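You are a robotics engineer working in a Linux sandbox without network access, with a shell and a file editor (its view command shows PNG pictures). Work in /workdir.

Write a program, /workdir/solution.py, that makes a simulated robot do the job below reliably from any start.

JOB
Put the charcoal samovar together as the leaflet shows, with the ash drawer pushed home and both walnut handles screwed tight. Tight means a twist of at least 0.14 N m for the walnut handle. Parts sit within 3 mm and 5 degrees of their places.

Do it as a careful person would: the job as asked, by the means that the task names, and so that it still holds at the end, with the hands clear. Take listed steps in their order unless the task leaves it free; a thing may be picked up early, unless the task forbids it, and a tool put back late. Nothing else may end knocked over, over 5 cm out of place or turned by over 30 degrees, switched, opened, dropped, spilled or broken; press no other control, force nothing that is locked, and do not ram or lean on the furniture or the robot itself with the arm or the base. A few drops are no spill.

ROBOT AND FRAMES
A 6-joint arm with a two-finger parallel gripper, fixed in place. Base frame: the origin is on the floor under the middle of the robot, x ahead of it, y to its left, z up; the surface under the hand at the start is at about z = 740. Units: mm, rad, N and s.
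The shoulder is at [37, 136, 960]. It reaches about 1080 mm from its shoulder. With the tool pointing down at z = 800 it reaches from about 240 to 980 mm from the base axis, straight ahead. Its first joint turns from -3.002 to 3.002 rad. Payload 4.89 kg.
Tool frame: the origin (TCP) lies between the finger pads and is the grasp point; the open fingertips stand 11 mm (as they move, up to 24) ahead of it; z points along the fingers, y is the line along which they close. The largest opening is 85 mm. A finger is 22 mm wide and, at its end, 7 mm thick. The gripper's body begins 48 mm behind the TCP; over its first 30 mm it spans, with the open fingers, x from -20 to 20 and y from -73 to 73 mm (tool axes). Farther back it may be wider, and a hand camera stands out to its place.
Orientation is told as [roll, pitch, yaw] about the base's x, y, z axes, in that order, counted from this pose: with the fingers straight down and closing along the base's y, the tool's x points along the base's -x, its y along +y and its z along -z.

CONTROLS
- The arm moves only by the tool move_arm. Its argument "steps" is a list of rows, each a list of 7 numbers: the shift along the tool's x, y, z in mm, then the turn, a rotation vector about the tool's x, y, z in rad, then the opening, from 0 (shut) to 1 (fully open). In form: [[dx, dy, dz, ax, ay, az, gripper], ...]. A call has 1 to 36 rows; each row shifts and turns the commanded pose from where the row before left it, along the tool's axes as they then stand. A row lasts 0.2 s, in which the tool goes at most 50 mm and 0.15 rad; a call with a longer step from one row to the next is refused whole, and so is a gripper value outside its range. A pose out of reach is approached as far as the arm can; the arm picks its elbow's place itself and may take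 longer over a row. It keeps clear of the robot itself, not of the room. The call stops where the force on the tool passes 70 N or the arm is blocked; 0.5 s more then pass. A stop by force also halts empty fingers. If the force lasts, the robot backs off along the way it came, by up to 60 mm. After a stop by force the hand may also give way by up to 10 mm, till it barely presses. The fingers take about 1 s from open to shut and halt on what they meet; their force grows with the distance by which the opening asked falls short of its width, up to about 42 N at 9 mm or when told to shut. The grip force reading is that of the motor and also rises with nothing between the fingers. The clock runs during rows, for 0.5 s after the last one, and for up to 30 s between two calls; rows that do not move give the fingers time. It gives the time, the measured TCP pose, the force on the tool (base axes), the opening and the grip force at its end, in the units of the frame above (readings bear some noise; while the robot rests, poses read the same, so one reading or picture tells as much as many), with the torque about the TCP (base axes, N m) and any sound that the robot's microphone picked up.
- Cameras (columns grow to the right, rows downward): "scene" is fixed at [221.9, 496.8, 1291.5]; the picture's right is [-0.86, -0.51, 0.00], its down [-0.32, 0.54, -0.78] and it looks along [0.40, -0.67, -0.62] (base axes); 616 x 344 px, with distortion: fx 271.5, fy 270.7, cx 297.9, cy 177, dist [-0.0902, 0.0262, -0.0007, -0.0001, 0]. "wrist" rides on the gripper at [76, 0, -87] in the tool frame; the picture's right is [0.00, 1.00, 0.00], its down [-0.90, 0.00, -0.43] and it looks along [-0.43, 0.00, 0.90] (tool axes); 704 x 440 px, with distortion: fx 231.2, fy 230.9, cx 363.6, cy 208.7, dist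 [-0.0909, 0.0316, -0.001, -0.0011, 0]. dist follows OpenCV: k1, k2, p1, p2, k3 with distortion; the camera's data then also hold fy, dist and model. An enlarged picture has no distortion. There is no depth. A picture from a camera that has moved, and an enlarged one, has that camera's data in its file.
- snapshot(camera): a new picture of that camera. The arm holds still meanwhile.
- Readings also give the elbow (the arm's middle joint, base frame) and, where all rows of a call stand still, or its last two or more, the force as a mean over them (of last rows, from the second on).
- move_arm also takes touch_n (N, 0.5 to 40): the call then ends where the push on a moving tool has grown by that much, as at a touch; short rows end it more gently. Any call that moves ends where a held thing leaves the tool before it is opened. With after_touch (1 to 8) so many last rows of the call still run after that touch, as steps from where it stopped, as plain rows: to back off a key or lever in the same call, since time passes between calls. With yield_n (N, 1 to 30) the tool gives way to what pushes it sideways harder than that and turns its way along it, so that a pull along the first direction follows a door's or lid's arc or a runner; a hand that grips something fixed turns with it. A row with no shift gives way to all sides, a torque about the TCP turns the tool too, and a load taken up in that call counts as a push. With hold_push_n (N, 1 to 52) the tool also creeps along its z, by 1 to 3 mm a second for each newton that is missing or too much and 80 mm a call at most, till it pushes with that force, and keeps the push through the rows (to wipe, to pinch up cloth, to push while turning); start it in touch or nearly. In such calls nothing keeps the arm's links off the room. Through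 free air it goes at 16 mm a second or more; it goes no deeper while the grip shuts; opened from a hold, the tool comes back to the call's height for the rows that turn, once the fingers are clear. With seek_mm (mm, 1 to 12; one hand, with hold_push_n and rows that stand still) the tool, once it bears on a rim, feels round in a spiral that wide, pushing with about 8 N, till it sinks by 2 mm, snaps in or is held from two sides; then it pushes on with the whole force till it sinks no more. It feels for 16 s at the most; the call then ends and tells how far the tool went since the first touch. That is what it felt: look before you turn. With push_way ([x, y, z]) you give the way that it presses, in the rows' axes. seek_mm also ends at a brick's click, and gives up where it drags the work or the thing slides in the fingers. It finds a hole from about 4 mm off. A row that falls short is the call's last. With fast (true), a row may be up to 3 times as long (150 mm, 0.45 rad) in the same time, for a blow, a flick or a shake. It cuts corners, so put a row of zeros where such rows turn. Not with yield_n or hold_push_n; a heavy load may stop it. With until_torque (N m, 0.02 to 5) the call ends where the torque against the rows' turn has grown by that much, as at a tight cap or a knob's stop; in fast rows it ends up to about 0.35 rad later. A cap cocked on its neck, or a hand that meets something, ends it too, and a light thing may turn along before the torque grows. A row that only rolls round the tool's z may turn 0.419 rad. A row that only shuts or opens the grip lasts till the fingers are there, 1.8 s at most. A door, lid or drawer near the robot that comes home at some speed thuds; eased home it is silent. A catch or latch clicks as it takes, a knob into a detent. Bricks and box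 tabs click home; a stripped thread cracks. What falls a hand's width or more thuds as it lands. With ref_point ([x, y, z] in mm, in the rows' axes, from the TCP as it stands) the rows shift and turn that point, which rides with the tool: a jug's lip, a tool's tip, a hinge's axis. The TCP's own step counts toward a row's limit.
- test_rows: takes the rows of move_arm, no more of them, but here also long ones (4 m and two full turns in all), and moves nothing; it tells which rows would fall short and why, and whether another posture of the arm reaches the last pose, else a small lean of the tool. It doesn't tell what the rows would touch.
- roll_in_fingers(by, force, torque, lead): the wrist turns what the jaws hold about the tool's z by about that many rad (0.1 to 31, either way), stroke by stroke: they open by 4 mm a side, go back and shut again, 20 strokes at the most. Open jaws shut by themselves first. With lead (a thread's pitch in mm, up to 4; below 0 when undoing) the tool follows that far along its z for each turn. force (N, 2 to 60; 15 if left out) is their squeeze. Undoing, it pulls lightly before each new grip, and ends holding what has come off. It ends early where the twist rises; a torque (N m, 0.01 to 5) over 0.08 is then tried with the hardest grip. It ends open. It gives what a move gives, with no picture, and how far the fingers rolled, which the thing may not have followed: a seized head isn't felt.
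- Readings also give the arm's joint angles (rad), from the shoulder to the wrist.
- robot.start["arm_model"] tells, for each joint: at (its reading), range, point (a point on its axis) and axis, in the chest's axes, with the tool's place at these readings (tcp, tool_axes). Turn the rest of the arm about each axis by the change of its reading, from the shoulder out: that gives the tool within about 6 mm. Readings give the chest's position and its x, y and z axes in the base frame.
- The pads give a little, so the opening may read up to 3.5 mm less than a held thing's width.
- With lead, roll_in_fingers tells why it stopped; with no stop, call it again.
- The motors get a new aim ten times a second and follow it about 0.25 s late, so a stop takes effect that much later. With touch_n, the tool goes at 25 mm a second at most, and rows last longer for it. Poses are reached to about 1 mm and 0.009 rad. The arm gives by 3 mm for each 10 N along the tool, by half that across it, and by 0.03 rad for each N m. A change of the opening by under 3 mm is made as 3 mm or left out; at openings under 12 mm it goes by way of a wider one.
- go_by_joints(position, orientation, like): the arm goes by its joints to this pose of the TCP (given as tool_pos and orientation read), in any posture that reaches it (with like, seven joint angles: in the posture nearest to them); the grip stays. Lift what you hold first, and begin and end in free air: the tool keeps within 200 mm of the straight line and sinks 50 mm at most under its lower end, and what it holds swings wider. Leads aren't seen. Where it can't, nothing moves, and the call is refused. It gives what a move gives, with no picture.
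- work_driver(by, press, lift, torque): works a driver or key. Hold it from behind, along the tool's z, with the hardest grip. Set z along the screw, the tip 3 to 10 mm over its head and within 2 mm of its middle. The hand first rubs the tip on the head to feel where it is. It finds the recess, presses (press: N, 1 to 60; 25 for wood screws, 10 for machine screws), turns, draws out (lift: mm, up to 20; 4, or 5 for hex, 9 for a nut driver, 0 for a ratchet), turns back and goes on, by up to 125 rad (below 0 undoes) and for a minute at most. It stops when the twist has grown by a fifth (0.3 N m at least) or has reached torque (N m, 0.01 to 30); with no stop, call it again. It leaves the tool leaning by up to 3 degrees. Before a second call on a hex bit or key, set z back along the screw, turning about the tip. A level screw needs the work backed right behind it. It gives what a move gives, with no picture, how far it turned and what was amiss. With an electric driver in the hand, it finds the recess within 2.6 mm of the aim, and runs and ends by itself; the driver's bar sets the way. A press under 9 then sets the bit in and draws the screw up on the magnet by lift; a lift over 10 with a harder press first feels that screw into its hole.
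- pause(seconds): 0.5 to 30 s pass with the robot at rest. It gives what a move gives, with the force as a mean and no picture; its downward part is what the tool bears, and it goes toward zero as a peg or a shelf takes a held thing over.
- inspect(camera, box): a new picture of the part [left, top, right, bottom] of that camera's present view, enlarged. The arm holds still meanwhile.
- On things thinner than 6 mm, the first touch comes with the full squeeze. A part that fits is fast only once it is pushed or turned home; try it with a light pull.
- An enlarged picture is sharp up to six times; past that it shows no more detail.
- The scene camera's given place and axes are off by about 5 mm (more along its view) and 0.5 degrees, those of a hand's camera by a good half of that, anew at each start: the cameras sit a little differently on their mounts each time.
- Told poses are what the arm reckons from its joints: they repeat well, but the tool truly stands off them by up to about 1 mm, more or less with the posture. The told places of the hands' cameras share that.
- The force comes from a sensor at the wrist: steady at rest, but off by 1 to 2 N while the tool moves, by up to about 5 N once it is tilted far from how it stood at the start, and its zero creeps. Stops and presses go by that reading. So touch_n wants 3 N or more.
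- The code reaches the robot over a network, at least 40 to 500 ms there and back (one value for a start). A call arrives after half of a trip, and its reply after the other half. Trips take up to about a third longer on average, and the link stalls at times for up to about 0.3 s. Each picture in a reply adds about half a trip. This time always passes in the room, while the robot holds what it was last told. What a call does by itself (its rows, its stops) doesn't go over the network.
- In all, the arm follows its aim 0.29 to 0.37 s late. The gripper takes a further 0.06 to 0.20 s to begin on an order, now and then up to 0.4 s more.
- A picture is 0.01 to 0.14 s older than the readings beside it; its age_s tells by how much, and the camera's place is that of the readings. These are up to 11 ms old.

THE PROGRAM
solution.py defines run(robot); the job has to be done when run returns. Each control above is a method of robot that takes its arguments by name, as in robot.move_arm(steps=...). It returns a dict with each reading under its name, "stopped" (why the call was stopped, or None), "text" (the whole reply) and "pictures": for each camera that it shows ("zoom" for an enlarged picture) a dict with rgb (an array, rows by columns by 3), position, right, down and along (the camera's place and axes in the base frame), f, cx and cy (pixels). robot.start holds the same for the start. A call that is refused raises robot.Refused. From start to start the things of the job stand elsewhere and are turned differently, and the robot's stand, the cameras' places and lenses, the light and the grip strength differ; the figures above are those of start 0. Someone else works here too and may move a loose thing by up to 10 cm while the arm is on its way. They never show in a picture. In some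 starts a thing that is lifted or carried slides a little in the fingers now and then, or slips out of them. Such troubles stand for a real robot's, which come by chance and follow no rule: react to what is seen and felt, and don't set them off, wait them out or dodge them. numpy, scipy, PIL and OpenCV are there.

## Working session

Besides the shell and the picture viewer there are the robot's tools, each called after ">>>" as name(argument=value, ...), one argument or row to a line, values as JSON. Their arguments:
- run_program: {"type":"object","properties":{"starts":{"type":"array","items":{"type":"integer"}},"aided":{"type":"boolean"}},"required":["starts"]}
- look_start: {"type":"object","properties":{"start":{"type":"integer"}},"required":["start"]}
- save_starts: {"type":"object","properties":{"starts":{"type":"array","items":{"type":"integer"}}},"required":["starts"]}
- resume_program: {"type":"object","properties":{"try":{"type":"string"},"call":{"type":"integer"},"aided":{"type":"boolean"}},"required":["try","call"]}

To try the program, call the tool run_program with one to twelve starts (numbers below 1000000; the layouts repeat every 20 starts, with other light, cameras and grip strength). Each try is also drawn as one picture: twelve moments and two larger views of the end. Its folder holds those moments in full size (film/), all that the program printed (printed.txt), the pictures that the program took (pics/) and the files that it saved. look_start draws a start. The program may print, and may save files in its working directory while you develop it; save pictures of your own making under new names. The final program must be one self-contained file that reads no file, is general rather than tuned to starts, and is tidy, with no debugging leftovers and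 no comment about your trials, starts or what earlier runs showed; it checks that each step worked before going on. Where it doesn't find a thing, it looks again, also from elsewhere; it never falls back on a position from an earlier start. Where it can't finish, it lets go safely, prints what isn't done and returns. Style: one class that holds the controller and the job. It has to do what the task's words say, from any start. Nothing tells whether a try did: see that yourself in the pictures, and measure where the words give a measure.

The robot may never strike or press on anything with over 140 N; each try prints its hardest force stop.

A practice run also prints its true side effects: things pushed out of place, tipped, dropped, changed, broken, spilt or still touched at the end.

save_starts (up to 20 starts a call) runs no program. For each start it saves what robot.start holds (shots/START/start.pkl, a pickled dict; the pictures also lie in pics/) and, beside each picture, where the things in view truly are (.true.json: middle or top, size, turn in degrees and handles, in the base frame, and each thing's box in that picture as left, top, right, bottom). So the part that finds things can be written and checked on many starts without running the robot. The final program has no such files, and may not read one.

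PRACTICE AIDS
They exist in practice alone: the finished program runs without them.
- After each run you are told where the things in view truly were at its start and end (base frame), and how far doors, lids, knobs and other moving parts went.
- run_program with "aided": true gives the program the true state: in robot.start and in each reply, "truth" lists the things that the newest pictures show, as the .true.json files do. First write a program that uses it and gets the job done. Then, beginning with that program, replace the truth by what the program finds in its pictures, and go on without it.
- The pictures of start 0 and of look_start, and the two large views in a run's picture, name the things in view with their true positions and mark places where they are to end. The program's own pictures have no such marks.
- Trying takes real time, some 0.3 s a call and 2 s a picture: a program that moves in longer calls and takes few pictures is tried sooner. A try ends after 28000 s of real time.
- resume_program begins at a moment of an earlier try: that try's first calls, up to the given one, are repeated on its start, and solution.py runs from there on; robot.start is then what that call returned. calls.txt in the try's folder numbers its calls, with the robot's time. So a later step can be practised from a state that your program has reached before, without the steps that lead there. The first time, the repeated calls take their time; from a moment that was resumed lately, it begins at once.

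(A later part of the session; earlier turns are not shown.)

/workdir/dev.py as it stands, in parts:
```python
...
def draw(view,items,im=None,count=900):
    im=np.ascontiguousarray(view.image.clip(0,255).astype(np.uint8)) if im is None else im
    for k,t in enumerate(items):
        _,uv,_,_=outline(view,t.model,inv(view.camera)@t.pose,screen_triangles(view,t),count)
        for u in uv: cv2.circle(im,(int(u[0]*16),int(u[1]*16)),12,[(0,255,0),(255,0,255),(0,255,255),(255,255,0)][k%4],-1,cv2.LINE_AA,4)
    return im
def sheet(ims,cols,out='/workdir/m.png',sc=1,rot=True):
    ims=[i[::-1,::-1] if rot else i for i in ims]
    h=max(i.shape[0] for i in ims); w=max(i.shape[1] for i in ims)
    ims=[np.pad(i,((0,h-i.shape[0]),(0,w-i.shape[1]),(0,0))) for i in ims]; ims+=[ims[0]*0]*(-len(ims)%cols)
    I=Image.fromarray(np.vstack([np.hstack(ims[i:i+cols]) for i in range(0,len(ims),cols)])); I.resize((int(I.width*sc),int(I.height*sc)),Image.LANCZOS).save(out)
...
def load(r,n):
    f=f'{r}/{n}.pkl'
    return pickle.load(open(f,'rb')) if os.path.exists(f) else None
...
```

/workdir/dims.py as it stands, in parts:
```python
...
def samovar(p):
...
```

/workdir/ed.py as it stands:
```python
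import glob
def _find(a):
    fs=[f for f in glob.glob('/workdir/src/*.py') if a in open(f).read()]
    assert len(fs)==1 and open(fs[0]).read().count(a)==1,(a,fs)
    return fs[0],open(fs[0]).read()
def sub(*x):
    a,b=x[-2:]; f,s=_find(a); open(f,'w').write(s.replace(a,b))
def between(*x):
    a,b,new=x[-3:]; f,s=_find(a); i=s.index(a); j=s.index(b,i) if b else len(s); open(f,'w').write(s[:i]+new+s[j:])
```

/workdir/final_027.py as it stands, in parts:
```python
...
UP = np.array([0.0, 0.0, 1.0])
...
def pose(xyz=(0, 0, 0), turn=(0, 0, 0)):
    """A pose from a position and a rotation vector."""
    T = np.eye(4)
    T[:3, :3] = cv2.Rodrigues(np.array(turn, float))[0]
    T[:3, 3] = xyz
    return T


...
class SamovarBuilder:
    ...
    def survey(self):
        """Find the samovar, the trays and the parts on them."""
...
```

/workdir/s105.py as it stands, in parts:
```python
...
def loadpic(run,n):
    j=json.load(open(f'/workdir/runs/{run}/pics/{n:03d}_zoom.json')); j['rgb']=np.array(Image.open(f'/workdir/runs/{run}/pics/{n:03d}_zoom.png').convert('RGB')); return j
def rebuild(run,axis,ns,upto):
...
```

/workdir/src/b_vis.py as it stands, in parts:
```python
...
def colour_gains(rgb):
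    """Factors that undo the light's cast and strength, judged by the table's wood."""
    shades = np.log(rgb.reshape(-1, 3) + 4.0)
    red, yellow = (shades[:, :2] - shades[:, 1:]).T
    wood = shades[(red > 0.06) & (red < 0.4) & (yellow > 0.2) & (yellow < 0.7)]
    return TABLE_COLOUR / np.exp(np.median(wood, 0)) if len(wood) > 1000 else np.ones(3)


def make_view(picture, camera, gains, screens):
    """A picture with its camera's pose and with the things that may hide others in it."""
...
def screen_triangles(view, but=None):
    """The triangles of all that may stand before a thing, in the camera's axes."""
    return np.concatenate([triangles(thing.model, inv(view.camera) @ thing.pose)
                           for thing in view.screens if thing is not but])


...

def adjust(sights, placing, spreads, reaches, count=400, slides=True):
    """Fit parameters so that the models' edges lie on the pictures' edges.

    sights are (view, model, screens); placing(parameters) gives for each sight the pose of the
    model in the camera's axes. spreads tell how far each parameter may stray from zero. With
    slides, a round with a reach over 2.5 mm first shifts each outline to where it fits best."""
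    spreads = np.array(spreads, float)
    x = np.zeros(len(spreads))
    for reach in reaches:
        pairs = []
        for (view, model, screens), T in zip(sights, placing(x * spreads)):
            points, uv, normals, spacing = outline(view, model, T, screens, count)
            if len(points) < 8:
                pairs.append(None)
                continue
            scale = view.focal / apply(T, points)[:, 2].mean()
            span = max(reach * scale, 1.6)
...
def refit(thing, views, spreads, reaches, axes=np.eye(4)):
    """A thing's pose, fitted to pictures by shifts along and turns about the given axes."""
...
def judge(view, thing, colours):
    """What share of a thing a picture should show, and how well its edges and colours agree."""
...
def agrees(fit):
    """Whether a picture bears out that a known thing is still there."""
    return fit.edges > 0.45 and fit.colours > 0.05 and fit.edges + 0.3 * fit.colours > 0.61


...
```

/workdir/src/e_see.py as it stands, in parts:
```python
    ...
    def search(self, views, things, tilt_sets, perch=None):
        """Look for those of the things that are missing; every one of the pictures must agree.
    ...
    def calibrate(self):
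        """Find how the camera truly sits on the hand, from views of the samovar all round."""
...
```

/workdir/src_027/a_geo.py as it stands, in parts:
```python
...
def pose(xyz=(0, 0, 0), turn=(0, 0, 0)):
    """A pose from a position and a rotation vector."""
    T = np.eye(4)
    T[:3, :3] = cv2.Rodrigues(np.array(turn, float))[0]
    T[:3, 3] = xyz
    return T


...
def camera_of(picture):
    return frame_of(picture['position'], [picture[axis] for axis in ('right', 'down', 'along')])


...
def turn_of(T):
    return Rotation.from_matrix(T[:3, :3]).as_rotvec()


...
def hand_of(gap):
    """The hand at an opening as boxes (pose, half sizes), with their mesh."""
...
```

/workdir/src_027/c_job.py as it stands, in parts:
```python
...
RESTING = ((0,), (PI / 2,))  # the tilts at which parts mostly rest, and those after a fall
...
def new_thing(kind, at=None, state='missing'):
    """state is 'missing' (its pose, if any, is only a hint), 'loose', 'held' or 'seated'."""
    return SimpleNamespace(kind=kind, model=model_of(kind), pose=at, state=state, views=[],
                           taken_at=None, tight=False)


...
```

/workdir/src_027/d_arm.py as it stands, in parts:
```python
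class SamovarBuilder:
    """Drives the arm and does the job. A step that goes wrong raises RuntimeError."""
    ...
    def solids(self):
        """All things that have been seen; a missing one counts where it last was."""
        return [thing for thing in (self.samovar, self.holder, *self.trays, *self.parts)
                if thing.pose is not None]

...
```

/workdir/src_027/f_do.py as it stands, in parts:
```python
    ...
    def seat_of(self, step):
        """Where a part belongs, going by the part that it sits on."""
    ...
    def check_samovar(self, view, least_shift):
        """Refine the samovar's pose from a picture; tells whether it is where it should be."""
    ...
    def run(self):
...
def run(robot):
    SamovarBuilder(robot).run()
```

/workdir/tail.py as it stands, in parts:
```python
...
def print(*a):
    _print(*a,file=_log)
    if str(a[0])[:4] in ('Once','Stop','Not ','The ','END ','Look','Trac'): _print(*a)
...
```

View /tmp/m.png

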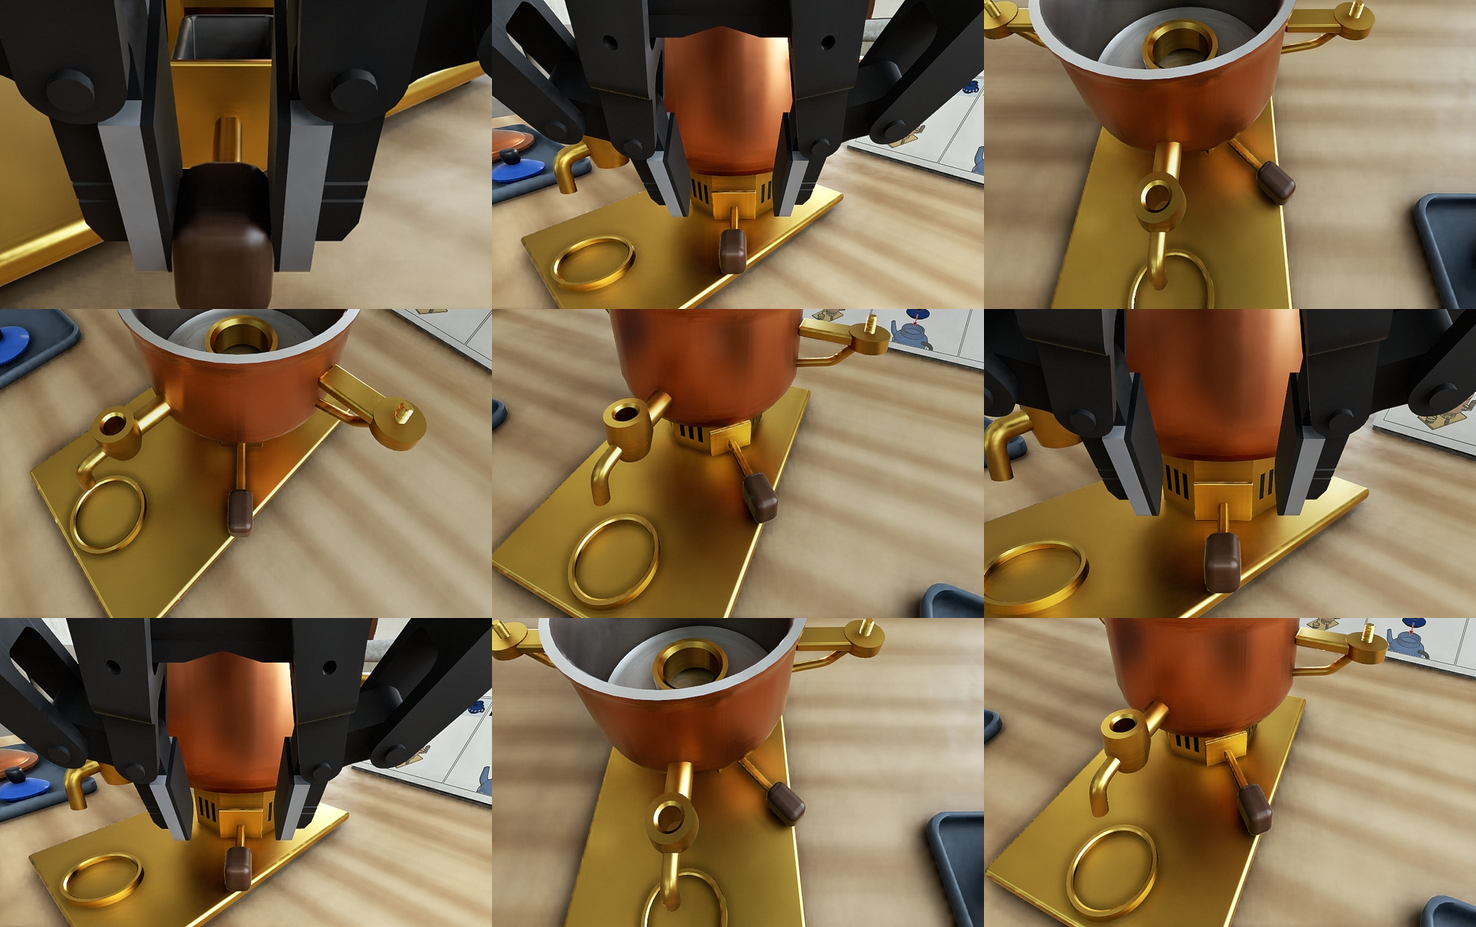

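```bash
cd /workdir; cat > s104.py <<'E'
exec(open('/workdir/s105.py').read().split("\nif __name__=='__main__':")[0])
def offline(run,first,cal):
    st=pickle.load(open(f"/workdir/shots/{int(run.split('start')[1])%20}/start.pkl",'rb'))
    b=SamovarBuilder(SimpleNamespace(start=st,Refused=KeyError))
    b.gains=colour_gains(loadpic(run,first)['rgb'])
    def view(n,gap=85):
        p=loadpic(run,n); C=camera_of(p); T=C@inv(b.mount)
        hand=SimpleNamespace(kind='hand',state='known',pose=T,model=hand_of(gap).in_view)
        v=make_view(p,C@b.mount_error,b.gains,[hand]+[t for t in b.solids() if t.state!='missing' and t.kind!='tray']); v.tool=T
        return v
    b.search([view(first)],[b.samovar,*b.trays],RESTING[:1]); print('found',b.samovar.pose[:3,3].round(1))
    q=list(cal); b.look_at=lambda *a,**k: view(q.pop(0))
    ok=b.calibrate(); print('calib',ok,b.samovar.pose[:3,3].round(2),turn_of(b.samovar.pose).round(4),b.mount_error[:3,3].round(2),turn_of(b.mount_error).round(4))
    return b,view
if __name__=='__main__':
    b,view=offline('027_start104',2,[6,9,13,16,20])
    print([ (t['name'],t['centre'],t['yaw']) for t in json.load(open('shots/4/pics/000_scene.true.json'))['things'] if 'charcoal' in t['name']])
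    step=b.steps[0]; part=b.parts[0]; ims=[]
    for n in (60,98,157,223,267,300,333):
        v=view(n,38); part.pose=b.seat_of(step); part.state='loose'; v.screens.append(part)
        a=b.samovar.pose; r=b.check_samovar(v,1.3); moved=(b.samovar.pose-a)[:3,3].round(1)
        part.pose=b.seat_of(step)
        part.pose=refit(part,[v],(5,5,.2,.015,.015,.05),(5,3,2,1.2,1)); f=judge(v,part,v.colours)
        off=inv(b.seat_of(step))@part.pose
        print(n,r,moved,'off',off[:3,3].round(1),turn_of(off).round(3),'s %.2f e %.2f c %.2f'%(f.shown,f.edges,f.colours),agrees(f))
        ims.append(draw(v,[part,b.samovar])); v.screens.remove(part)
    sheet(ims[:2],2,'/tmp/m.png')
E
python s104.py
```

```text
found [ 842.6 -115.9  740. ]
calib True [ 842.49 -118.85  740.96] [0.0001 0.0001 0.008 ] [-3.48  1.66  3.37] [-0.0084 -0.0027  0.0039]
[]
60 True [-2.1  1.6  0. ] off [-0.1 -3.8  0. ] [-0.001 -0.003 -0.013] s 0.64 e 0.81 c 0.90 True
98 True [ 1.8 -0.1  0.1] off [-1.3 -2.1  0. ] [-0.003 -0.003 -0.008] s 0.65 e 0.81 c 0.92 True
157 True [-2.2 -0.2 -0. ] off [ 0.2 -3.3  0. ] [ 0.001 -0.004 -0.006] s 0.63 e 0.80 c 0.93 True
223 True [0. 0. 0.] off [ 2.1 -3.7  0.1] [ 0.001 -0.016 -0.012] s 0.62 e 0.77 c 0.94 True
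267 True [0. 0. 0.] off [ 1.6 -4.3  0. ] [ 0.001 -0.005  0.001] s 0.63 e 0.79 c 0.94 True
300 True [0. 0. 0.] off [ 0.7 -3.9  0. ] [ 0.     0.001 -0.015] s 0.64 e 0.81 c 0.93 True
333 True [ 1.2  0.8 -0. ] off [-0.1 -3.1  0. ] [ 0.001 -0.004 -0.031] s 0.64 e 0.78 c 0.91 True
```

View /tmp/m.png

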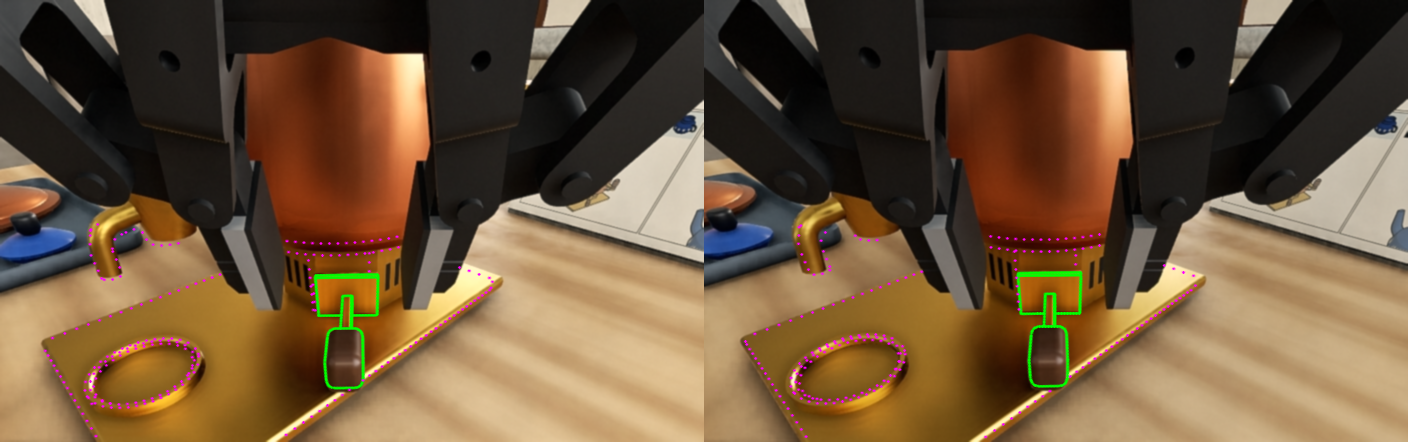

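```bash
cd /workdir; cat > s104b.py <<'E'
exec(open('/workdir/s104.py').read().split("\nif __name__=='__main__':")[0])
b,view=offline('027_start104',2,[6,9,13,16,20])
H0=b.mount_error; P0=b.samovar.pose
b.mount_error=np.eye(4)
def bundle(ns,play=(0.3,0.0006),x0=None,show=False,zs=0.6):
    vs=[view(n,85 if n not in(60,98,78) else 38) for n in ns]
    def placing(x):
        return [inv(v.camera@H0@pose(x[:3],x[3:6])@pose(j[:3],j[3:]))@P0@pose(x[6:9],(0,0,x[9])) for v,j in zip(vs,x[10:].reshape(-1,6))]
    x=adjust([(v,b.samovar.model,screen_triangles(v,b.samovar)) for v in vs],placing,[3]*3+[.006]*3+[10,10,zs,.05]+([play[0]]*3+[play[1]]*3)*len(vs),(4,2,1.5,1,1,1),700)
    H=H0@pose(x[:3],x[3:6]); P=P0@pose(x[6:9],(0,0,x[9]))
    print(ns,'\n  H',H[:3,3].round(2),turn_of(H).round(4),'P',P[:3,3].round(2),turn_of(P)[2].round(4))
    ims=[]
    for n,v,j in zip(ns,vs,x[10:].reshape(-1,6)):
        C=v.camera; v.camera=C@H; b.samovar.pose=P; e0=judge(v,b.samovar,v.colours).edges
        ims.append(draw(v,[b.samovar]))
        v.camera=C@H@pose(j[:3],j[3:])
        print('   ',n,j[:3].round(2),j[3:].round(4),'e %.2f -> %.2f'%(e0,judge(v,b.samovar,v.colours).edges))
    b.samovar.pose=P0
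    if show: sheet(ims[:6],3,'/tmp/m.png',0.7)
bundle([6,9,13,16,20],show=True)
bundle([6,9,13,16,20],play=(1.5,0.004))
bundle([6,9,13,16,20,60,63,65,68,70,74,78],play=(1.5,0.004))
E
python s104b.py
```

```text
found [ 842.6 -115.9  740. ]
calib True [ 842.49 -118.85  740.96] [0.0001 0.0001 0.008 ] [-3.48  1.66  3.37] [-0.0084 -0.0027  0.0039]
[6, 9, 13, 16, 20] 
  H [-2.83  2.99  5.93] [-0.002  -0.0061  0.0027] P [ 843.15 -119.96  741.02] 0.0035
    6 [-0.51 -0.42  0.26] [-0.0001 -0.0007 -0.0006] e 0.72 -> 0.81
    9 [0.11 0.27 0.12] [ 0.0001  0.0001 -0.0001] e 0.79 -> 0.79
    13 [-0.12 -0.02 -0.17] [ 0.0003 -0.0002  0.0001] e 0.78 -> 0.77
    16 [-0.46  0.61 -0.64] [-0.0006 -0.0003  0.0001] e 0.73 -> 0.71
    20 [ 0.99 -0.43  0.45] [0.0003 0.0011 0.0005] e 0.62 -> 0.73
[6, 9, 13, 16, 20] 
  H [-2.51  2.78  5.09] [-0.003  -0.0049  0.0028] P [ 843.13 -118.9   740.79] 0.0047
    6 [-1.37 -0.79 -0.32] [-0.0033 -0.0014 -0.0003] e 0.68 -> 0.77
    9 [-0.39  0.12  1.  ] [ 0.0042  0.0012 -0.0023] e 0.75 -> 0.80
    13 [0.08 0.73 1.07] [0.0052 0.0001 0.0011] e 0.78 -> 0.78
    16 [-0.46  0.7  -0.95] [-0.0047 -0.0042  0.0029] e 0.60 -> 0.64
    20 [ 2.39 -0.49 -0.37] [ 0.0009  0.0033 -0.0018] e 0.55 -> 0.73
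[6, 9, 13, 16, 20, 60, 63, 65, 68, 70, 74, 78] 
  H [-2.45  2.65  5.22] [-0.001  -0.0057  0.0045] P [ 842.29 -118.66  740.74] 0.0026
    6 [-1.05 -1.61 -0.74] [-0.0047 -0.001  -0.0008] e 0.71 -> 0.77
    9 [-0.89 -0.15  0.69] [ 0.0027  0.0003 -0.0027] e 0.72 -> 0.81
    13 [0.68 0.8  0.26] [ 0.0041 -0.0008 -0.0001] e 0.76 -> 0.78
    16 [ 0.58  0.92 -0.91] [-0.0063 -0.0047  0.0026] e 0.58 -> 0.64
    20 [ 2.74 -0.72 -0.57] [-0.0009  0.0032 -0.0017] e 0.56 -> 0.73
    60 [-1.68 -0.21 -1.16] [ 0.0014 -0.0053  0.0051] e 0.69 -> 0.71
    63 [0.73 0.01 2.42] [ 0.0044  0.0015 -0.0032] e 0.72 -> 0.81
    65 [ 0.66  0.11 -0.74] [-0.0052  0.0026  0.0009] e 0.67 -> 0.70
    68 [-0.52 -0.29  1.13] [ 0.0022  0.0005 -0.0038] e 0.72 -> 0.80
    70 [-0.05  0.38 -1.08] [-0.0031 -0.0019  0.0024] e 0.68 -> 0.63
    74 [0.25 1.15 1.45] [ 0.0044  0.0013 -0.0011] e 0.70 -> 0.75
    78 [-1.19 -0.16 -0.31] [0.0043 0.0027 0.0028] e 0.63 -> 0.68
```

View /tmp/m.png

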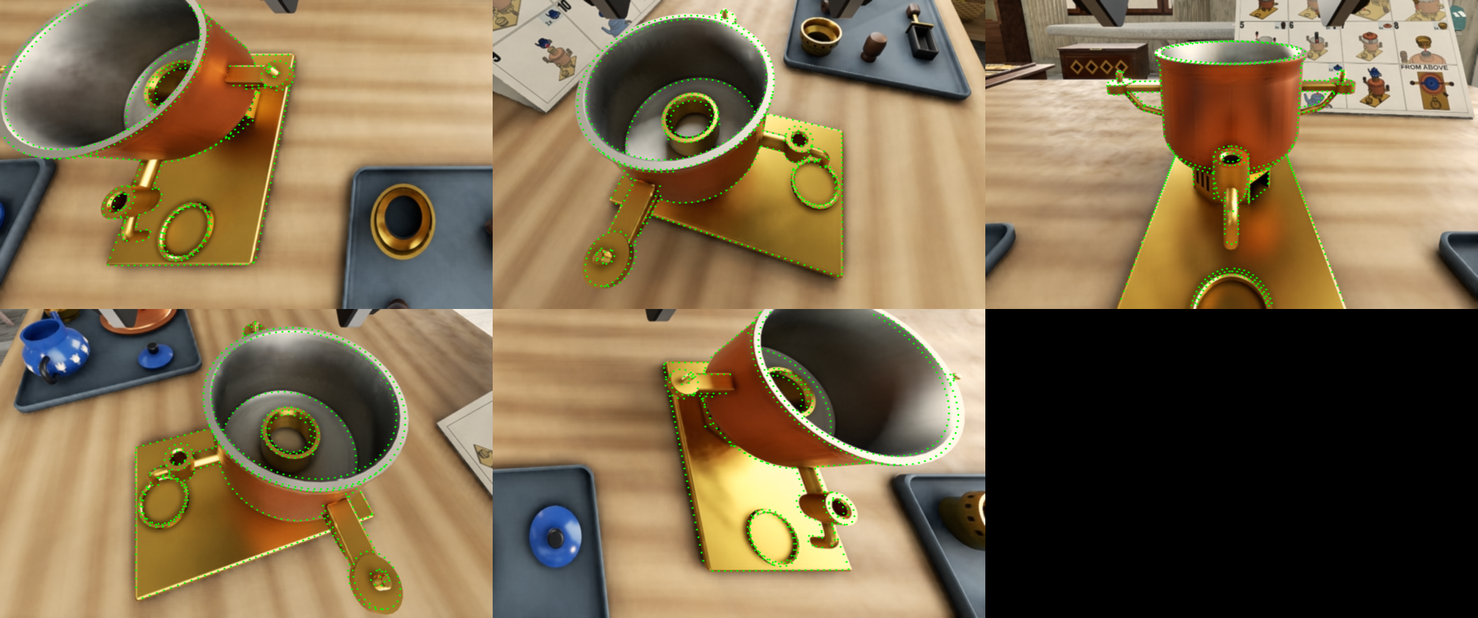

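```bash
cd /workdir; cat > s104c.py <<'E'
exec(open('/workdir/s104.py').read().split("\nif __name__=='__main__':")[0])
b,view=offline('027_start104',2,[6,9,13,16,20])
P0=b.samovar.pose; b.mount_error=np.eye(4)
vs=[view(n) for n in (6,9,13,16,20)]
def fit(H0,P0,reaches,slides=True):
    def placing(x):
        return [inv(v.camera@H0@pose(x[:3],x[3:6])@pose(j[:3],j[3:]))@P0@pose(x[6:9],(0,0,x[9])) for v,j in zip(vs,x[10:].reshape(-1,6))]
    x=adjust([(v,b.samovar.model,screen_triangles(v,b.samovar)) for v in vs],placing,[3]*3+[.006]*3+[10,10,.6,.05]+([.3]*3+[.0006]*3)*len(vs),reaches,700,slides)
    H=H0@pose(x[:3],x[3:6]); P=P0@pose(x[6:9],(0,0,x[9])); P[2,3]=P[2,3]
    es=[judge(SimpleNamespace(**{**vars(v),'camera':v.camera@H}),new_thing('samovar',P),v.colours).edges if not v.screens.remove(b.samovar) else 0 for v in vs]
    for v in vs: v.screens.append(b.samovar)
    print('  H',H[:3,3].round(2),turn_of(H).round(4),'P',P[:3,3].round(2),turn_of(P)[2].round(4),np.round(es,2),'play %.2f'%np.abs(x[10:].reshape(-1,6)[:,:3]).max())
    return H,P
P0=pose((842.6,-115.9,740))
for z in (-5,0,5,10):
    print('z',z); t=time.time()
    H,P=fit(pose((0,0,z)),P0,(16,8,4,2,1.5,1,1,1)); print(time.time()-t)
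    for _ in range(3):
        P[2,3]=740; H,P=fit(H,P,(4,2.5,2,1.5,1,1))
E
python s104c.py
```

```text
found [ 842.6 -115.9  740. ]
calib True [ 842.49 -118.85  740.96] [0.0001 0.0001 0.008 ] [-3.48  1.66  3.37] [-0.0084 -0.0027  0.0039]
z -5
  H [-3.98  3.43 -0.78] [-0.0117 -0.0038  0.0019] P [ 843.55 -119.71  741.92] -0.0 [0.5  0.57 0.57 0.59 0.45] play 1.88
0.38459229469299316
  H [-3.86  2.3   2.03] [-0.0052 -0.0018 -0.0008] P [ 842.21 -119.72  739.96] 0.0029 [0.51 0.63 0.66 0.59 0.48] play 1.04
  H [-3.27  2.96  5.42] [ 0.0019 -0.0041  0.0012] P [ 842.76 -120.27  739.83] -0.0001 [0.57 0.71 0.78 0.68 0.55] play 1.11
  H [-3.31  3.39  9.06] [ 0.0044 -0.0037  0.002 ] P [ 843.38 -120.2   740.12] 0.0009 [0.83 0.84 0.84 0.84 0.82] play 0.21
z 0
  H [-3.67  2.47  4.28] [-0.0023 -0.0019  0.0013] P [ 842.47 -120.03  740.36] -0.0 [0.55 0.68 0.74 0.62 0.55] play 1.40
0.3801915645599365
  H [-3.72  3.2   7.83] [ 0.0023 -0.0018  0.0016] P [ 843.32 -119.92  740.14] 0.0022 [0.74 0.83 0.83 0.8  0.74] play 0.55
  H [-3.21  3.38  9.4 ] [ 0.005  -0.0039  0.0019] P [ 843.38 -120.29  740.03] 0.0004 [0.83 0.84 0.83 0.84 0.83] play 0.22
  H [-3.13  3.34  9.43] [ 0.0048 -0.0043  0.0019] P [ 843.37 -120.3   740.04] 0.0001 [0.84 0.84 0.83 0.84 0.83] play 0.25
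z 5
  H [-3.11  3.11  8.78] [ 0.0026 -0.004   0.0015] P [ 843.36 -119.97  740.12] 0.001 [0.83 0.84 0.83 0.83 0.79] play 0.56
0.3744964599609375
  H [-3.13  3.31  9.43] [ 0.0047 -0.0043  0.0019] P [ 843.37 -120.3   740.03] 0.0001 [0.84 0.84 0.83 0.84 0.83] play 0.26
  H [-3.13  3.33  9.44] [ 0.0048 -0.0043  0.0019] P [ 843.37 -120.3   740.02] 0.0001 [0.84 0.84 0.83 0.84 0.83] play 0.26
  H [-3.13  3.33  9.44] [ 0.0048 -0.0043  0.0019] P [ 843.37 -120.3   740.03] 0.0001 [0.84 0.84 0.83 0.84 0.83] play 0.26
z 10
  H [-3.23  2.26 10.18] [ 0.0029 -0.0038  0.0024] P [ 843.09 -120.24  739.22] -0.0002 [0.83 0.82 0.84 0.83 0.83] play 0.41
0.3706793785095215
  H [-3.15  2.99  9.66] [ 0.0042 -0.0042  0.0021] P [ 843.28 -120.3   739.78] -0.0001 [0.84 0.84 0.86 0.84 0.84] play 0.30
  H [-3.13  3.31  9.44] [ 0.0047 -0.0043  0.0019] P [ 843.37 -120.3   740.02] 0.0001 [0.84 0.84 0.83 0.84 0.83] play 0.26
  H [-3.13  3.33  9.44] [ 0.0048 -0.0042  0.0019] P [ 843.37 -120.3   740.02] 0.0001 [0.84 0.84 0.83 0.84 0.83] play 0.25
```

```bash
cd /workdir; python - <<'E'
from ed import *
between('''        start = samovar.pose

        def placed(x):''','''    def survey(self):''','''        sights = [(view, samovar.model, screen_triangles(view, samovar)) for view in views]
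        start, cameras = samovar.pose, [view.camera for view in views]
        spreads = ([4, 4, 6] + [0.008] * 3 + [10, 10, 0.6, 0.05]
                   + ([0.3] * 3 + [0.0006] * 3) * len(views))

        def fitted(depth):
            """A fit that begins with the camera shifted along its view, where it is least sure."""
            def placed(x):
                return pose(x[:3] + depth * UP, x[3:6]), start @ pose(x[6:9], (0, 0, x[9]))

            def placing(x):
                error, P = placed(x)
                return [inv(camera @ error @ pose(play[:3], play[3:])) @ P
                        for camera, play in zip(cameras, x[10:].reshape(-1, 6))]

            reaches = (16, 8) + (4, 2.5, 2, 1.5) * 3 + (1, 1)
            error, samovar.pose = placed(adjust(sights, placing, spreads, reaches, 700))
            for view, camera in zip(views, cameras):
                view.camera = camera @ error
            return [judge(view, samovar, view.colours).edges for view in views], error, samovar.pose

        edges, error, samovar.pose = max(map(fitted, (0, -8, 8)), key=lambda fit: sum(fit[0]))
        if min(edges) < 0.5:
            return False
        self.mount_error = self.mount_error @ error
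        self.table = samovar.pose[2, 3]
        return True

''')
E
cat > cal.py <<'E'
exec(open('/workdir/s105.py').read().split("\nif __name__=='__main__':")[0])
old={}; exec(open('/workdir/final_027.py').read(),old)
rng=np.random.default_rng(int(sys.argv[1]))
def calset(run):
    ns=sorted(int(os.path.basename(f)[:3]) for f in glob.glob(f'/workdir/runs/{run}/pics/*_zoom.json'))
    Z=[json.load(open(f'/workdir/runs/{run}/pics/{n:03d}_zoom.json'))['position'][2] for n in ns[:12]]
    k=next(i for i,z in enumerate(Z) if z<1150)
    return ns[:k],ns[k:k+5]
def trial(run,cls,E=np.eye(4),cache={}):
    st=pickle.load(open(f"/workdir/shots/{int(run.split('start')[1])%20}/start.pkl",'rb'))
    b=cls(SimpleNamespace(start=st,Refused=KeyError)); firsts,cal=calset(run)
    b.gains=colour_gains(loadpic(run,firsts[0])['rgb'])
    if cache.get('run')!=run: cache.clear(); cache['run']=run
    def view(n):
        if n not in cache:
            p=loadpic(run,n); cache[n]=make_view(p,camera_of(p),b.gains,[])
        C=cache[n].camera@E; hand=SimpleNamespace(kind='hand',state='known',pose=C@inv(b.mount),model=hand_of(85).in_view)
        return SimpleNamespace(**{**vars(cache[n]),'camera':C,'screens':[hand]+[t for t in b.solids() if t.state!='missing' and t.kind!='tray']})
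    for n in firsts: b.search([view(n)],[b.samovar],RESTING[:1])
    if b.samovar.pose is None: return None
    q=list(cal); b.look_at=lambda *a,**k: view(q.pop(0))
    t=time.time(); ok=b.calibrate(); t=time.time()-t
    H=E@b.mount_error; es=[]
    for n in cal:
        v=view(n); v.camera=v.camera@b.mount_error; es.append(judge(v,b.samovar,v.colours).edges)
    return SimpleNamespace(ok=ok,H=H,P=b.samovar.pose,es=es,t=t)
for run in sys.argv[2:]:
    run=os.path.basename(run)
    try: a=trial(run,old['SamovarBuilder']); n=trial(run,SamovarBuilder)
    except Exception as e: print(run,'ERR',repr(e)); continue
    if n is None: print(run,'not found'); continue
    s=f'{run} H{n.H[:3,3].round(1)} {turn_of(n.H).round(3)} z{n.P[2,3]:.2f} e{min(n.es):.2f} t{n.t:.1f} | old dH{norm((a.H-n.H)[:3,3]):.1f} e{min(a.es):.2f} | pert'
    for _ in range(2):
        want=pose(rng.choice([-1,1],3)*(rng.uniform(2,6),rng.uniform(2,6),rng.uniform(8,14)),rng.normal(0,0.007,3))
        p=trial(run,SamovarBuilder,n.H@inv(want))
        s+=' none' if p is None else f' {p.ok and ""}{norm((p.H-n.H)[:3,3]):.1f}'
    print(s,flush=True)
E
(python cal.py 1 runs/027_* runs/018_* > /tmp/c1.txt 2>&1 &) ; timeout 560 python cal.py 2 runs/020_* runs/019_start{2,4,5,7} > /tmp/c2.txt 2>&1; sleep 15; cat /tmp/c1.txt /tmp/c2.txt
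```

```text
027_start100 H[3.9 0.3 1.1] [ 0.001  0.001 -0.004] z740.26 e0.79 t2.2 | old dH0.1 e0.80 | pert 0.1 1.3
027_start101 H[2.9 0.5 2.1] [0.003 0.003 0.003] z740.41 e0.82 t2.2 | old dH0.2 e0.82 | pert 0.2 0.3
027_start102 H[3.8 2.1 5.8] [-0.    -0.002  0.004] z738.74 e0.80 t2.2 | old dH1.4 e0.77 | pert 0.1 0.0
027_start103 H[2.  3.4 6.4] [0.011 0.006 0.   ] z739.62 e0.80 t2.1 | old dH2.6 e0.72 | pert 1.5 0.1
027_start104 H[-3.1  3.3  9.4] [ 0.005 -0.004  0.002] z740.02 e0.83 t2.1 | old dH6.3 e0.53 | pert 0.1 0.0
027_start105 H[-0.3 -2.1 -4.5] [ 0.009 -0.004  0.   ] z738.99 e0.81 t2.0 | old dH0.5 e0.80 | pert 0.1 0.1
027_start106 H[1.3 3.  2.1] [0.006 0.005 0.001] z739.36 e0.81 t2.2 | old dH1.0 e0.81 | pert 1.5 1.1
027_start107 H[ 0.5 -2.6  1.1] [0.007 0.002 0.002] z740.56 e0.78 t2.2 | old dH0.1 e0.78 | pert 0.2 0.3
018_start42 H[-3.5 -1.5  1.9] [ 0.004 -0.003 -0.   ] z740.56 e0.83 t2.2 | old dH0.3 e0.83 | pert 0.3 1.7
018_start44 H[-2.  -0.1  1.7] [ 0.001  0.004 -0.   ] z738.85 e0.80 t2.1 | old dH1.2 e0.79 | pert 0.1 1.2
018_start45 H[2.7 2.9 6.3] [ 0.001  0.001 -0.001] z739.65 e0.82 t2.1 | old dH1.4 e0.75 | pert 0.8 0.8
018_start47 H[ 0.3  0.6 -4.4] [ 0.002  0.001 -0.004] z740.19 e0.79 t2.5 | old dH1.3 e0.79 | pert 0.1 1.2
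018_start49 H[ 2.   1.  -3.6] [ 0.001 -0.001  0.001] z739.21 e0.80 t2.0 | old dH0.5 e0.80 | pert 1.1 1.1
018_start51 H[-0.3  1.5 -4.2] [0.003 0.004 0.008] z739.14 e0.80 t2.2 | old dH0.7 e0.79 | pert 0.8 0.8
018_start53 H[-0.1  1.7  2.9] [ 0.004 -0.003  0.001] z740.49 e0.79 t2.0 | old dH0.1 e0.79 | pert 0.1 1.5
018_start59 H[ 1.   2.3 -1.5] [ 0.005  0.003 -0.003] z738.69 e0.81 t2.1 | old dH0.4 e0.81 | pert 0.8 1.6
020_start39 H[-1.  -1.5 -1.5] [ 0.006 -0.006 -0.002] z740.18 e0.81 t2.2 | old dH0.1 e0.81 | pert 0.1 1.5
020_start41 H[-0.8  1.8 -0.1] [0.003 0.002 0.001] z740.10 e0.82 t2.2 | old dH0.1 e0.83 | pert 0.1 0.2
020_start46 H[3.  0.6 0.9] [-0.005 -0.002  0.002] z739.10 e0.81 t2.2 | old dH0.2 e0.81 | pert 1.1 1.2
020_start50 H[ 0.1 -0.8  1.9] [0.008 0.001 0.004] z740.33 e0.82 t2.1 | old dH0.3 e0.82 | pert 0.0 0.0
020_start52 H[ 1.5  0.5 -5.6] [ 0.003  0.003 -0.   ] z739.59 e0.78 t2.2 | old dH0.9 e0.77 | pert 0.5 1.0
020_start54 H[1.3 1.8 4.3] [ 0.003 -0.001 -0.005] z739.46 e0.77 t2.1 | old dH1.3 e0.76 | pert 0.0 0.1
020_start55 H[1.9 2.7 0.1] [ 0.003 -0.001 -0.007] z740.17 e0.79 t2.1 | old dH1.1 e0.78 | pert 0.2 0.7
020_start56 H[ 1.6  0.3 -1. ] [-0.005 -0.003 -0.001] z740.02 e0.82 t2.2 | old dH1.1 e0.81 | pert 0.1 0.1
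020_start57 H[-3.   1.2 -0.5] [0.005 0.    0.006] z740.09 e0.80 t2.1 | old dH0.0 e0.80 | pert 0.9 0.9
020_start58 H[-1.5 -2.1  0.8] [0.004 0.001 0.005] z739.35 e0.78 t2.1 | old dH1.0 e0.76 | pert 0.6 0.1
020_start64 H[2.6 0.3 6.4] [-0.005 -0.002  0.   ] z739.27 e0.81 t2.1 | old dH2.4 e0.74 | pert 0.2 1.2
020_start79 H[ 1.7 -0.3 -0.9] [ 0.005 -0.    -0.001] z740.04 e0.83 t2.4 | old dH0.0 e0.83 | pert 1.0 0.4
019_start2 H[-1.4  4.1  0.7] [ 0.    -0.001  0.005] z739.16 e0.82 t2.0 | old dH0.1 e0.81 | pert 1.2 0.1
019_start4 H[ 2.4 -0.1  3.7] [ 0.005 -0.004  0.   ] z739.46 e0.83 t2.2 | old dH1.3 e0.80 | pert 1.2 0.2
019_start5 H[3.6 0.8 0.7] [ 0.008  0.002 -0.001] z740.36 e0.80 t2.1 | old dH0.1 e0.80 | pert 0.1 1.1
019_start7 H[-0.9  2.8  5. ] [-0.  0.  0.] z740.18 e0.82 t2.1 | old dH0.5 e0.82 | pert 0.9 0.9
```

```bash
cd /workdir; sed -e 's/^for run in sys.argv\[2:\]:/for run in []:/' cal.py > cal_lib.py; cat > cal2.py <<'E'
exec(open('/workdir/cal_lib.py').read())
_max=max
def max(*a,**k):
    if len(a)==1 and isinstance(a[0],map) and 'key' in k:
        L=list(a[0]); print('   ',' | '.join(f'{np.mean(e):.3f} Hz {H[2,3]:.1f} z {P[2,3]:.2f} xy {P[:2,3].round(1)}' for e,H,P in L)); return _max(L,**k)
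    return _max(*a,**k)
for run in sys.argv[2:]:
    print(run); trial(os.path.basename(run),SamovarBuilder)
E
python cal2.py 1 runs/027_* runs/018_* runs/020_start{46,58,64}
```

```text
runs/027_start100
    0.819 Hz 1.2 z 740.20 xy [693.1 -19.4] | 0.820 Hz 1.1 z 740.26 xy [693.1 -19.4] | 0.819 Hz 2.1 z 739.23 xy [692.8 -19.4]
runs/027_start101
    0.830 Hz 2.3 z 740.31 xy [642.9  29.6] | 0.834 Hz 2.1 z 740.41 xy [642.9  29.6] | 0.830 Hz 3.0 z 739.53 xy [642.6  29.6]
runs/027_start102
    0.807 Hz 5.1 z 739.50 xy [842.8 -69.7] | 0.784 Hz 3.8 z 739.61 xy [842.5 -69.2] | 0.811 Hz 5.8 z 738.74 xy [842.6 -69.7]
runs/027_start103
    0.817 Hz 5.7 z 740.36 xy [ 793.3 -120.9] | 0.666 Hz 1.6 z 739.96 xy [ 792.7 -121.7] | 0.818 Hz 6.4 z 739.62 xy [ 793.1 -120.9]
runs/027_start104
    0.826 Hz 8.9 z 740.06 xy [ 843.3 -120.1] | 0.602 Hz 2.4 z 739.91 xy [ 842.  -119.2] | 0.836 Hz 9.4 z 740.02 xy [ 843.4 -120.3]
runs/027_start105
    0.824 Hz -4.5 z 738.99 xy [692.6 -69. ] | 0.819 Hz -5.2 z 739.75 xy [692.9 -69. ] | 0.816 Hz -3.5 z 738.61 xy [692.9 -68.8]
runs/027_start106
    0.824 Hz 1.4 z 740.13 xy [692.4 -69.1] | 0.819 Hz 1.1 z 740.27 xy [692.5 -69.1] | 0.824 Hz 2.1 z 739.36 xy [692.2 -69.1]
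runs/027_start107
    0.804 Hz 1.4 z 740.40 xy [ 744.  -119.6] | 0.805 Hz 1.1 z 740.56 xy [ 744.1 -119.6] | 0.801 Hz 2.2 z 739.52 xy [ 743.7 -119.6]
runs/018_start42
    0.835 Hz 2.3 z 740.25 xy [842.9 -70.7] | 0.837 Hz 1.9 z 740.56 xy [843.  -70.7] | 0.834 Hz 3.2 z 739.30 xy [842.6 -70.7]
runs/018_start44
    0.808 Hz 0.9 z 739.72 xy [ 843.  -120.2] | 0.808 Hz 0.8 z 739.78 xy [ 843.1 -120.2] | 0.813 Hz 1.7 z 738.85 xy [ 842.7 -120.3]
runs/018_start45
    0.828 Hz 5.8 z 740.17 xy [692.6 -70.2] | 0.810 Hz 4.8 z 740.21 xy [692.6 -69.9] | 0.834 Hz 6.3 z 739.65 xy [692.4 -70.2]
runs/018_start47
    0.799 Hz -3.8 z 739.53 xy [ 742.9 -119.4] | 0.802 Hz -4.4 z 740.19 xy [ 743.1 -119.4] | 0.799 Hz -3.2 z 738.97 xy [ 742.8 -119.4]
runs/018_start49
    0.804 Hz -3.6 z 739.21 xy [692.7 -19.7] | 0.799 Hz -4.4 z 740.00 xy [692.9 -19.6] | 0.802 Hz -3.3 z 738.89 xy [692.6 -19.7]
runs/018_start51
    0.814 Hz -4.2 z 739.14 xy [793.1 -20.2] | 0.809 Hz -4.7 z 739.70 xy [793.3 -20.2] | 0.809 Hz -3.6 z 738.65 xy [793.  -20.2]
runs/018_start53
    0.809 Hz 2.9 z 740.49 xy [693.5  29.6] | 0.802 Hz 2.7 z 740.56 xy [693.5  29.7] | 0.807 Hz 3.6 z 739.78 xy [693.2  29.6]
runs/018_start59
    0.819 Hz -2.3 z 739.37 xy [793.3 -20.1] | 0.820 Hz -2.6 z 739.79 xy [793.4 -20.1] | 0.820 Hz -1.5 z 738.69 xy [793.1 -20.1]
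runs/020_start46
    0.821 Hz 0.8 z 739.23 xy [692.3 -69.8] | 0.820 Hz -0.1 z 740.11 xy [692.6 -69.8] | 0.823 Hz 0.9 z 739.10 xy [692.2 -69.8]
runs/020_start58
    0.792 Hz 0.2 z 740.04 xy [743.2 -70.3] | 0.795 Hz 0.0 z 740.13 xy [743.3 -70.2] | 0.795 Hz 0.8 z 739.35 xy [743.  -70.3]
runs/020_start64
    0.813 Hz 5.6 z 740.14 xy [ 842.9 -119.3] | 0.779 Hz 4.5 z 740.29 xy [ 842.9 -119. ] | 0.817 Hz 6.4 z 739.27 xy [ 842.6 -119.4]
```

```bash
cd /workdir; python - <<'E'
from ed import *
between('''        start, cameras = samovar.pose, [view.camera for view in views]''','''        if min(edges) < 0.5:''','''        start, cameras = samovar.pose, [view.camera for view in views]
        spreads = ([4, 4, 6] + [0.008] * 3 + [10, 10, 0.5, 0.05]
                   + ([0.3] * 3 + [0.0006] * 3) * len(views))

        def placed(x):
            return pose(x[:3], x[3:6]), start @ pose(x[6:9], (0, 0, x[9]))

        def placing(x):
            error, P = placed(x)
            return [inv(camera @ error @ pose(play[:3], play[3:])) @ P
                    for camera, play in zip(cameras, x[10:].reshape(-1, 6))]

        def fitted(depth):
            """A fit that begins with the camera shifted along its view, where it is least sure."""
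            reaches = (16, 8) + (4, 2.5, 2, 1.5) * 3 + (1, 1)
            guess = np.r_[0, 0, depth, np.zeros(len(spreads) - 3)]
            error, samovar.pose = placed(adjust(sights, placing, spreads, reaches, 700, guess))
            for view, camera in zip(views, cameras):
                view.camera = camera @ error
            return [judge(view, samovar, view.colours).edges for view in views], error, samovar.pose

        edges, error, samovar.pose = max(map(fitted, (0, -8, 8)), key=lambda fit: sum(fit[0]))
''')
sub('def adjust(sights, placing, spreads, reaches, count=400, slides=True):','def adjust(sights, placing, spreads, reaches, count=400, guess=0, slides=True):')
sub('''    x = np.zeros(len(spreads))
    for reach in reaches:''','''    x = guess / spreads
    for reach in reaches:''')
sub('''    """Fit parameters so that the models' edges lie on the pictures' edges.
''','''    """Fit parameters, from a guess on, so that the models' edges lie on the pictures' edges.
''')
E
python cal2.py 1 runs/027_* runs/018_start{44,59} runs/020_start{46,58,64}
```

```text
runs/027_start100
    0.820 Hz 1.2 z 740.19 xy [693.1 -19.4] | 0.819 Hz 1.2 z 740.20 xy [693.1 -19.4] | 0.820 Hz 2.0 z 739.41 xy [692.8 -19.4]
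runs/027_start101
    0.831 Hz 2.3 z 740.28 xy [642.9  29.6] | 0.834 Hz 2.1 z 740.34 xy [642.9  29.6] | 0.830 Hz 2.8 z 739.72 xy [642.6  29.6]
runs/027_start102
    0.805 Hz 5.1 z 739.58 xy [842.8 -69.7] | 0.783 Hz 3.7 z 739.60 xy [842.6 -69.1] | 0.809 Hz 5.6 z 739.00 xy [842.6 -69.7]
runs/027_start103
    0.817 Hz 5.8 z 740.31 xy [ 793.3 -120.9] | 0.673 Hz 1.3 z 740.73 xy [ 792.7 -121.8] | 0.819 Hz 6.3 z 739.74 xy [ 793.1 -120.9]
runs/027_start104
    0.821 Hz 8.8 z 740.02 xy [ 843.3 -120.1] | 0.621 Hz 4.1 z 739.88 xy [ 842.6 -119.3] | 0.837 Hz 9.4 z 740.03 xy [ 843.4 -120.3]
runs/027_start105
    0.824 Hz -4.6 z 739.16 xy [692.6 -69. ] | 0.819 Hz -5.2 z 739.75 xy [692.9 -69. ] | 0.822 Hz -4.0 z 738.84 xy [692.7 -68.9]
runs/027_start106
    0.825 Hz 1.4 z 740.12 xy [692.4 -69.1] | 0.822 Hz 1.2 z 740.19 xy [692.5 -69.1] | 0.825 Hz 2.0 z 739.56 xy [692.2 -69.1]
runs/027_start107
    0.804 Hz 1.4 z 740.35 xy [ 744.  -119.6] | 0.803 Hz 1.3 z 740.42 xy [ 744.1 -119.6] | 0.803 Hz 2.1 z 739.61 xy [ 743.7 -119.6]
runs/018_start44
    0.810 Hz 0.8 z 739.77 xy [ 843.  -120.2] | 0.810 Hz 0.8 z 739.79 xy [ 843.1 -120.2] | 0.812 Hz 1.5 z 739.13 xy [ 842.8 -120.3]
runs/018_start59
    0.819 Hz -2.4 z 739.56 xy [793.3 -20.1] | 0.820 Hz -2.6 z 739.80 xy [793.4 -20.1] | 0.820 Hz -1.7 z 738.92 xy [793.1 -20.1]
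runs/020_start46
    0.822 Hz 0.7 z 739.36 xy [692.3 -69.8] | 0.821 Hz -0.0 z 740.05 xy [692.6 -69.8] | 0.823 Hz 0.7 z 739.31 xy [692.3 -69.8]
runs/020_start58
    0.792 Hz 0.2 z 740.04 xy [743.2 -70.3] | 0.794 Hz 0.1 z 740.11 xy [743.3 -70.3] | 0.793 Hz 0.6 z 739.67 xy [743.  -70.3]
runs/020_start64
    0.814 Hz 5.6 z 740.12 xy [ 842.9 -119.3] | 0.779 Hz 4.6 z 740.19 xy [ 842.9 -119. ] | 0.819 Hz 6.3 z 739.42 xy [ 842.6 -119.4]
```

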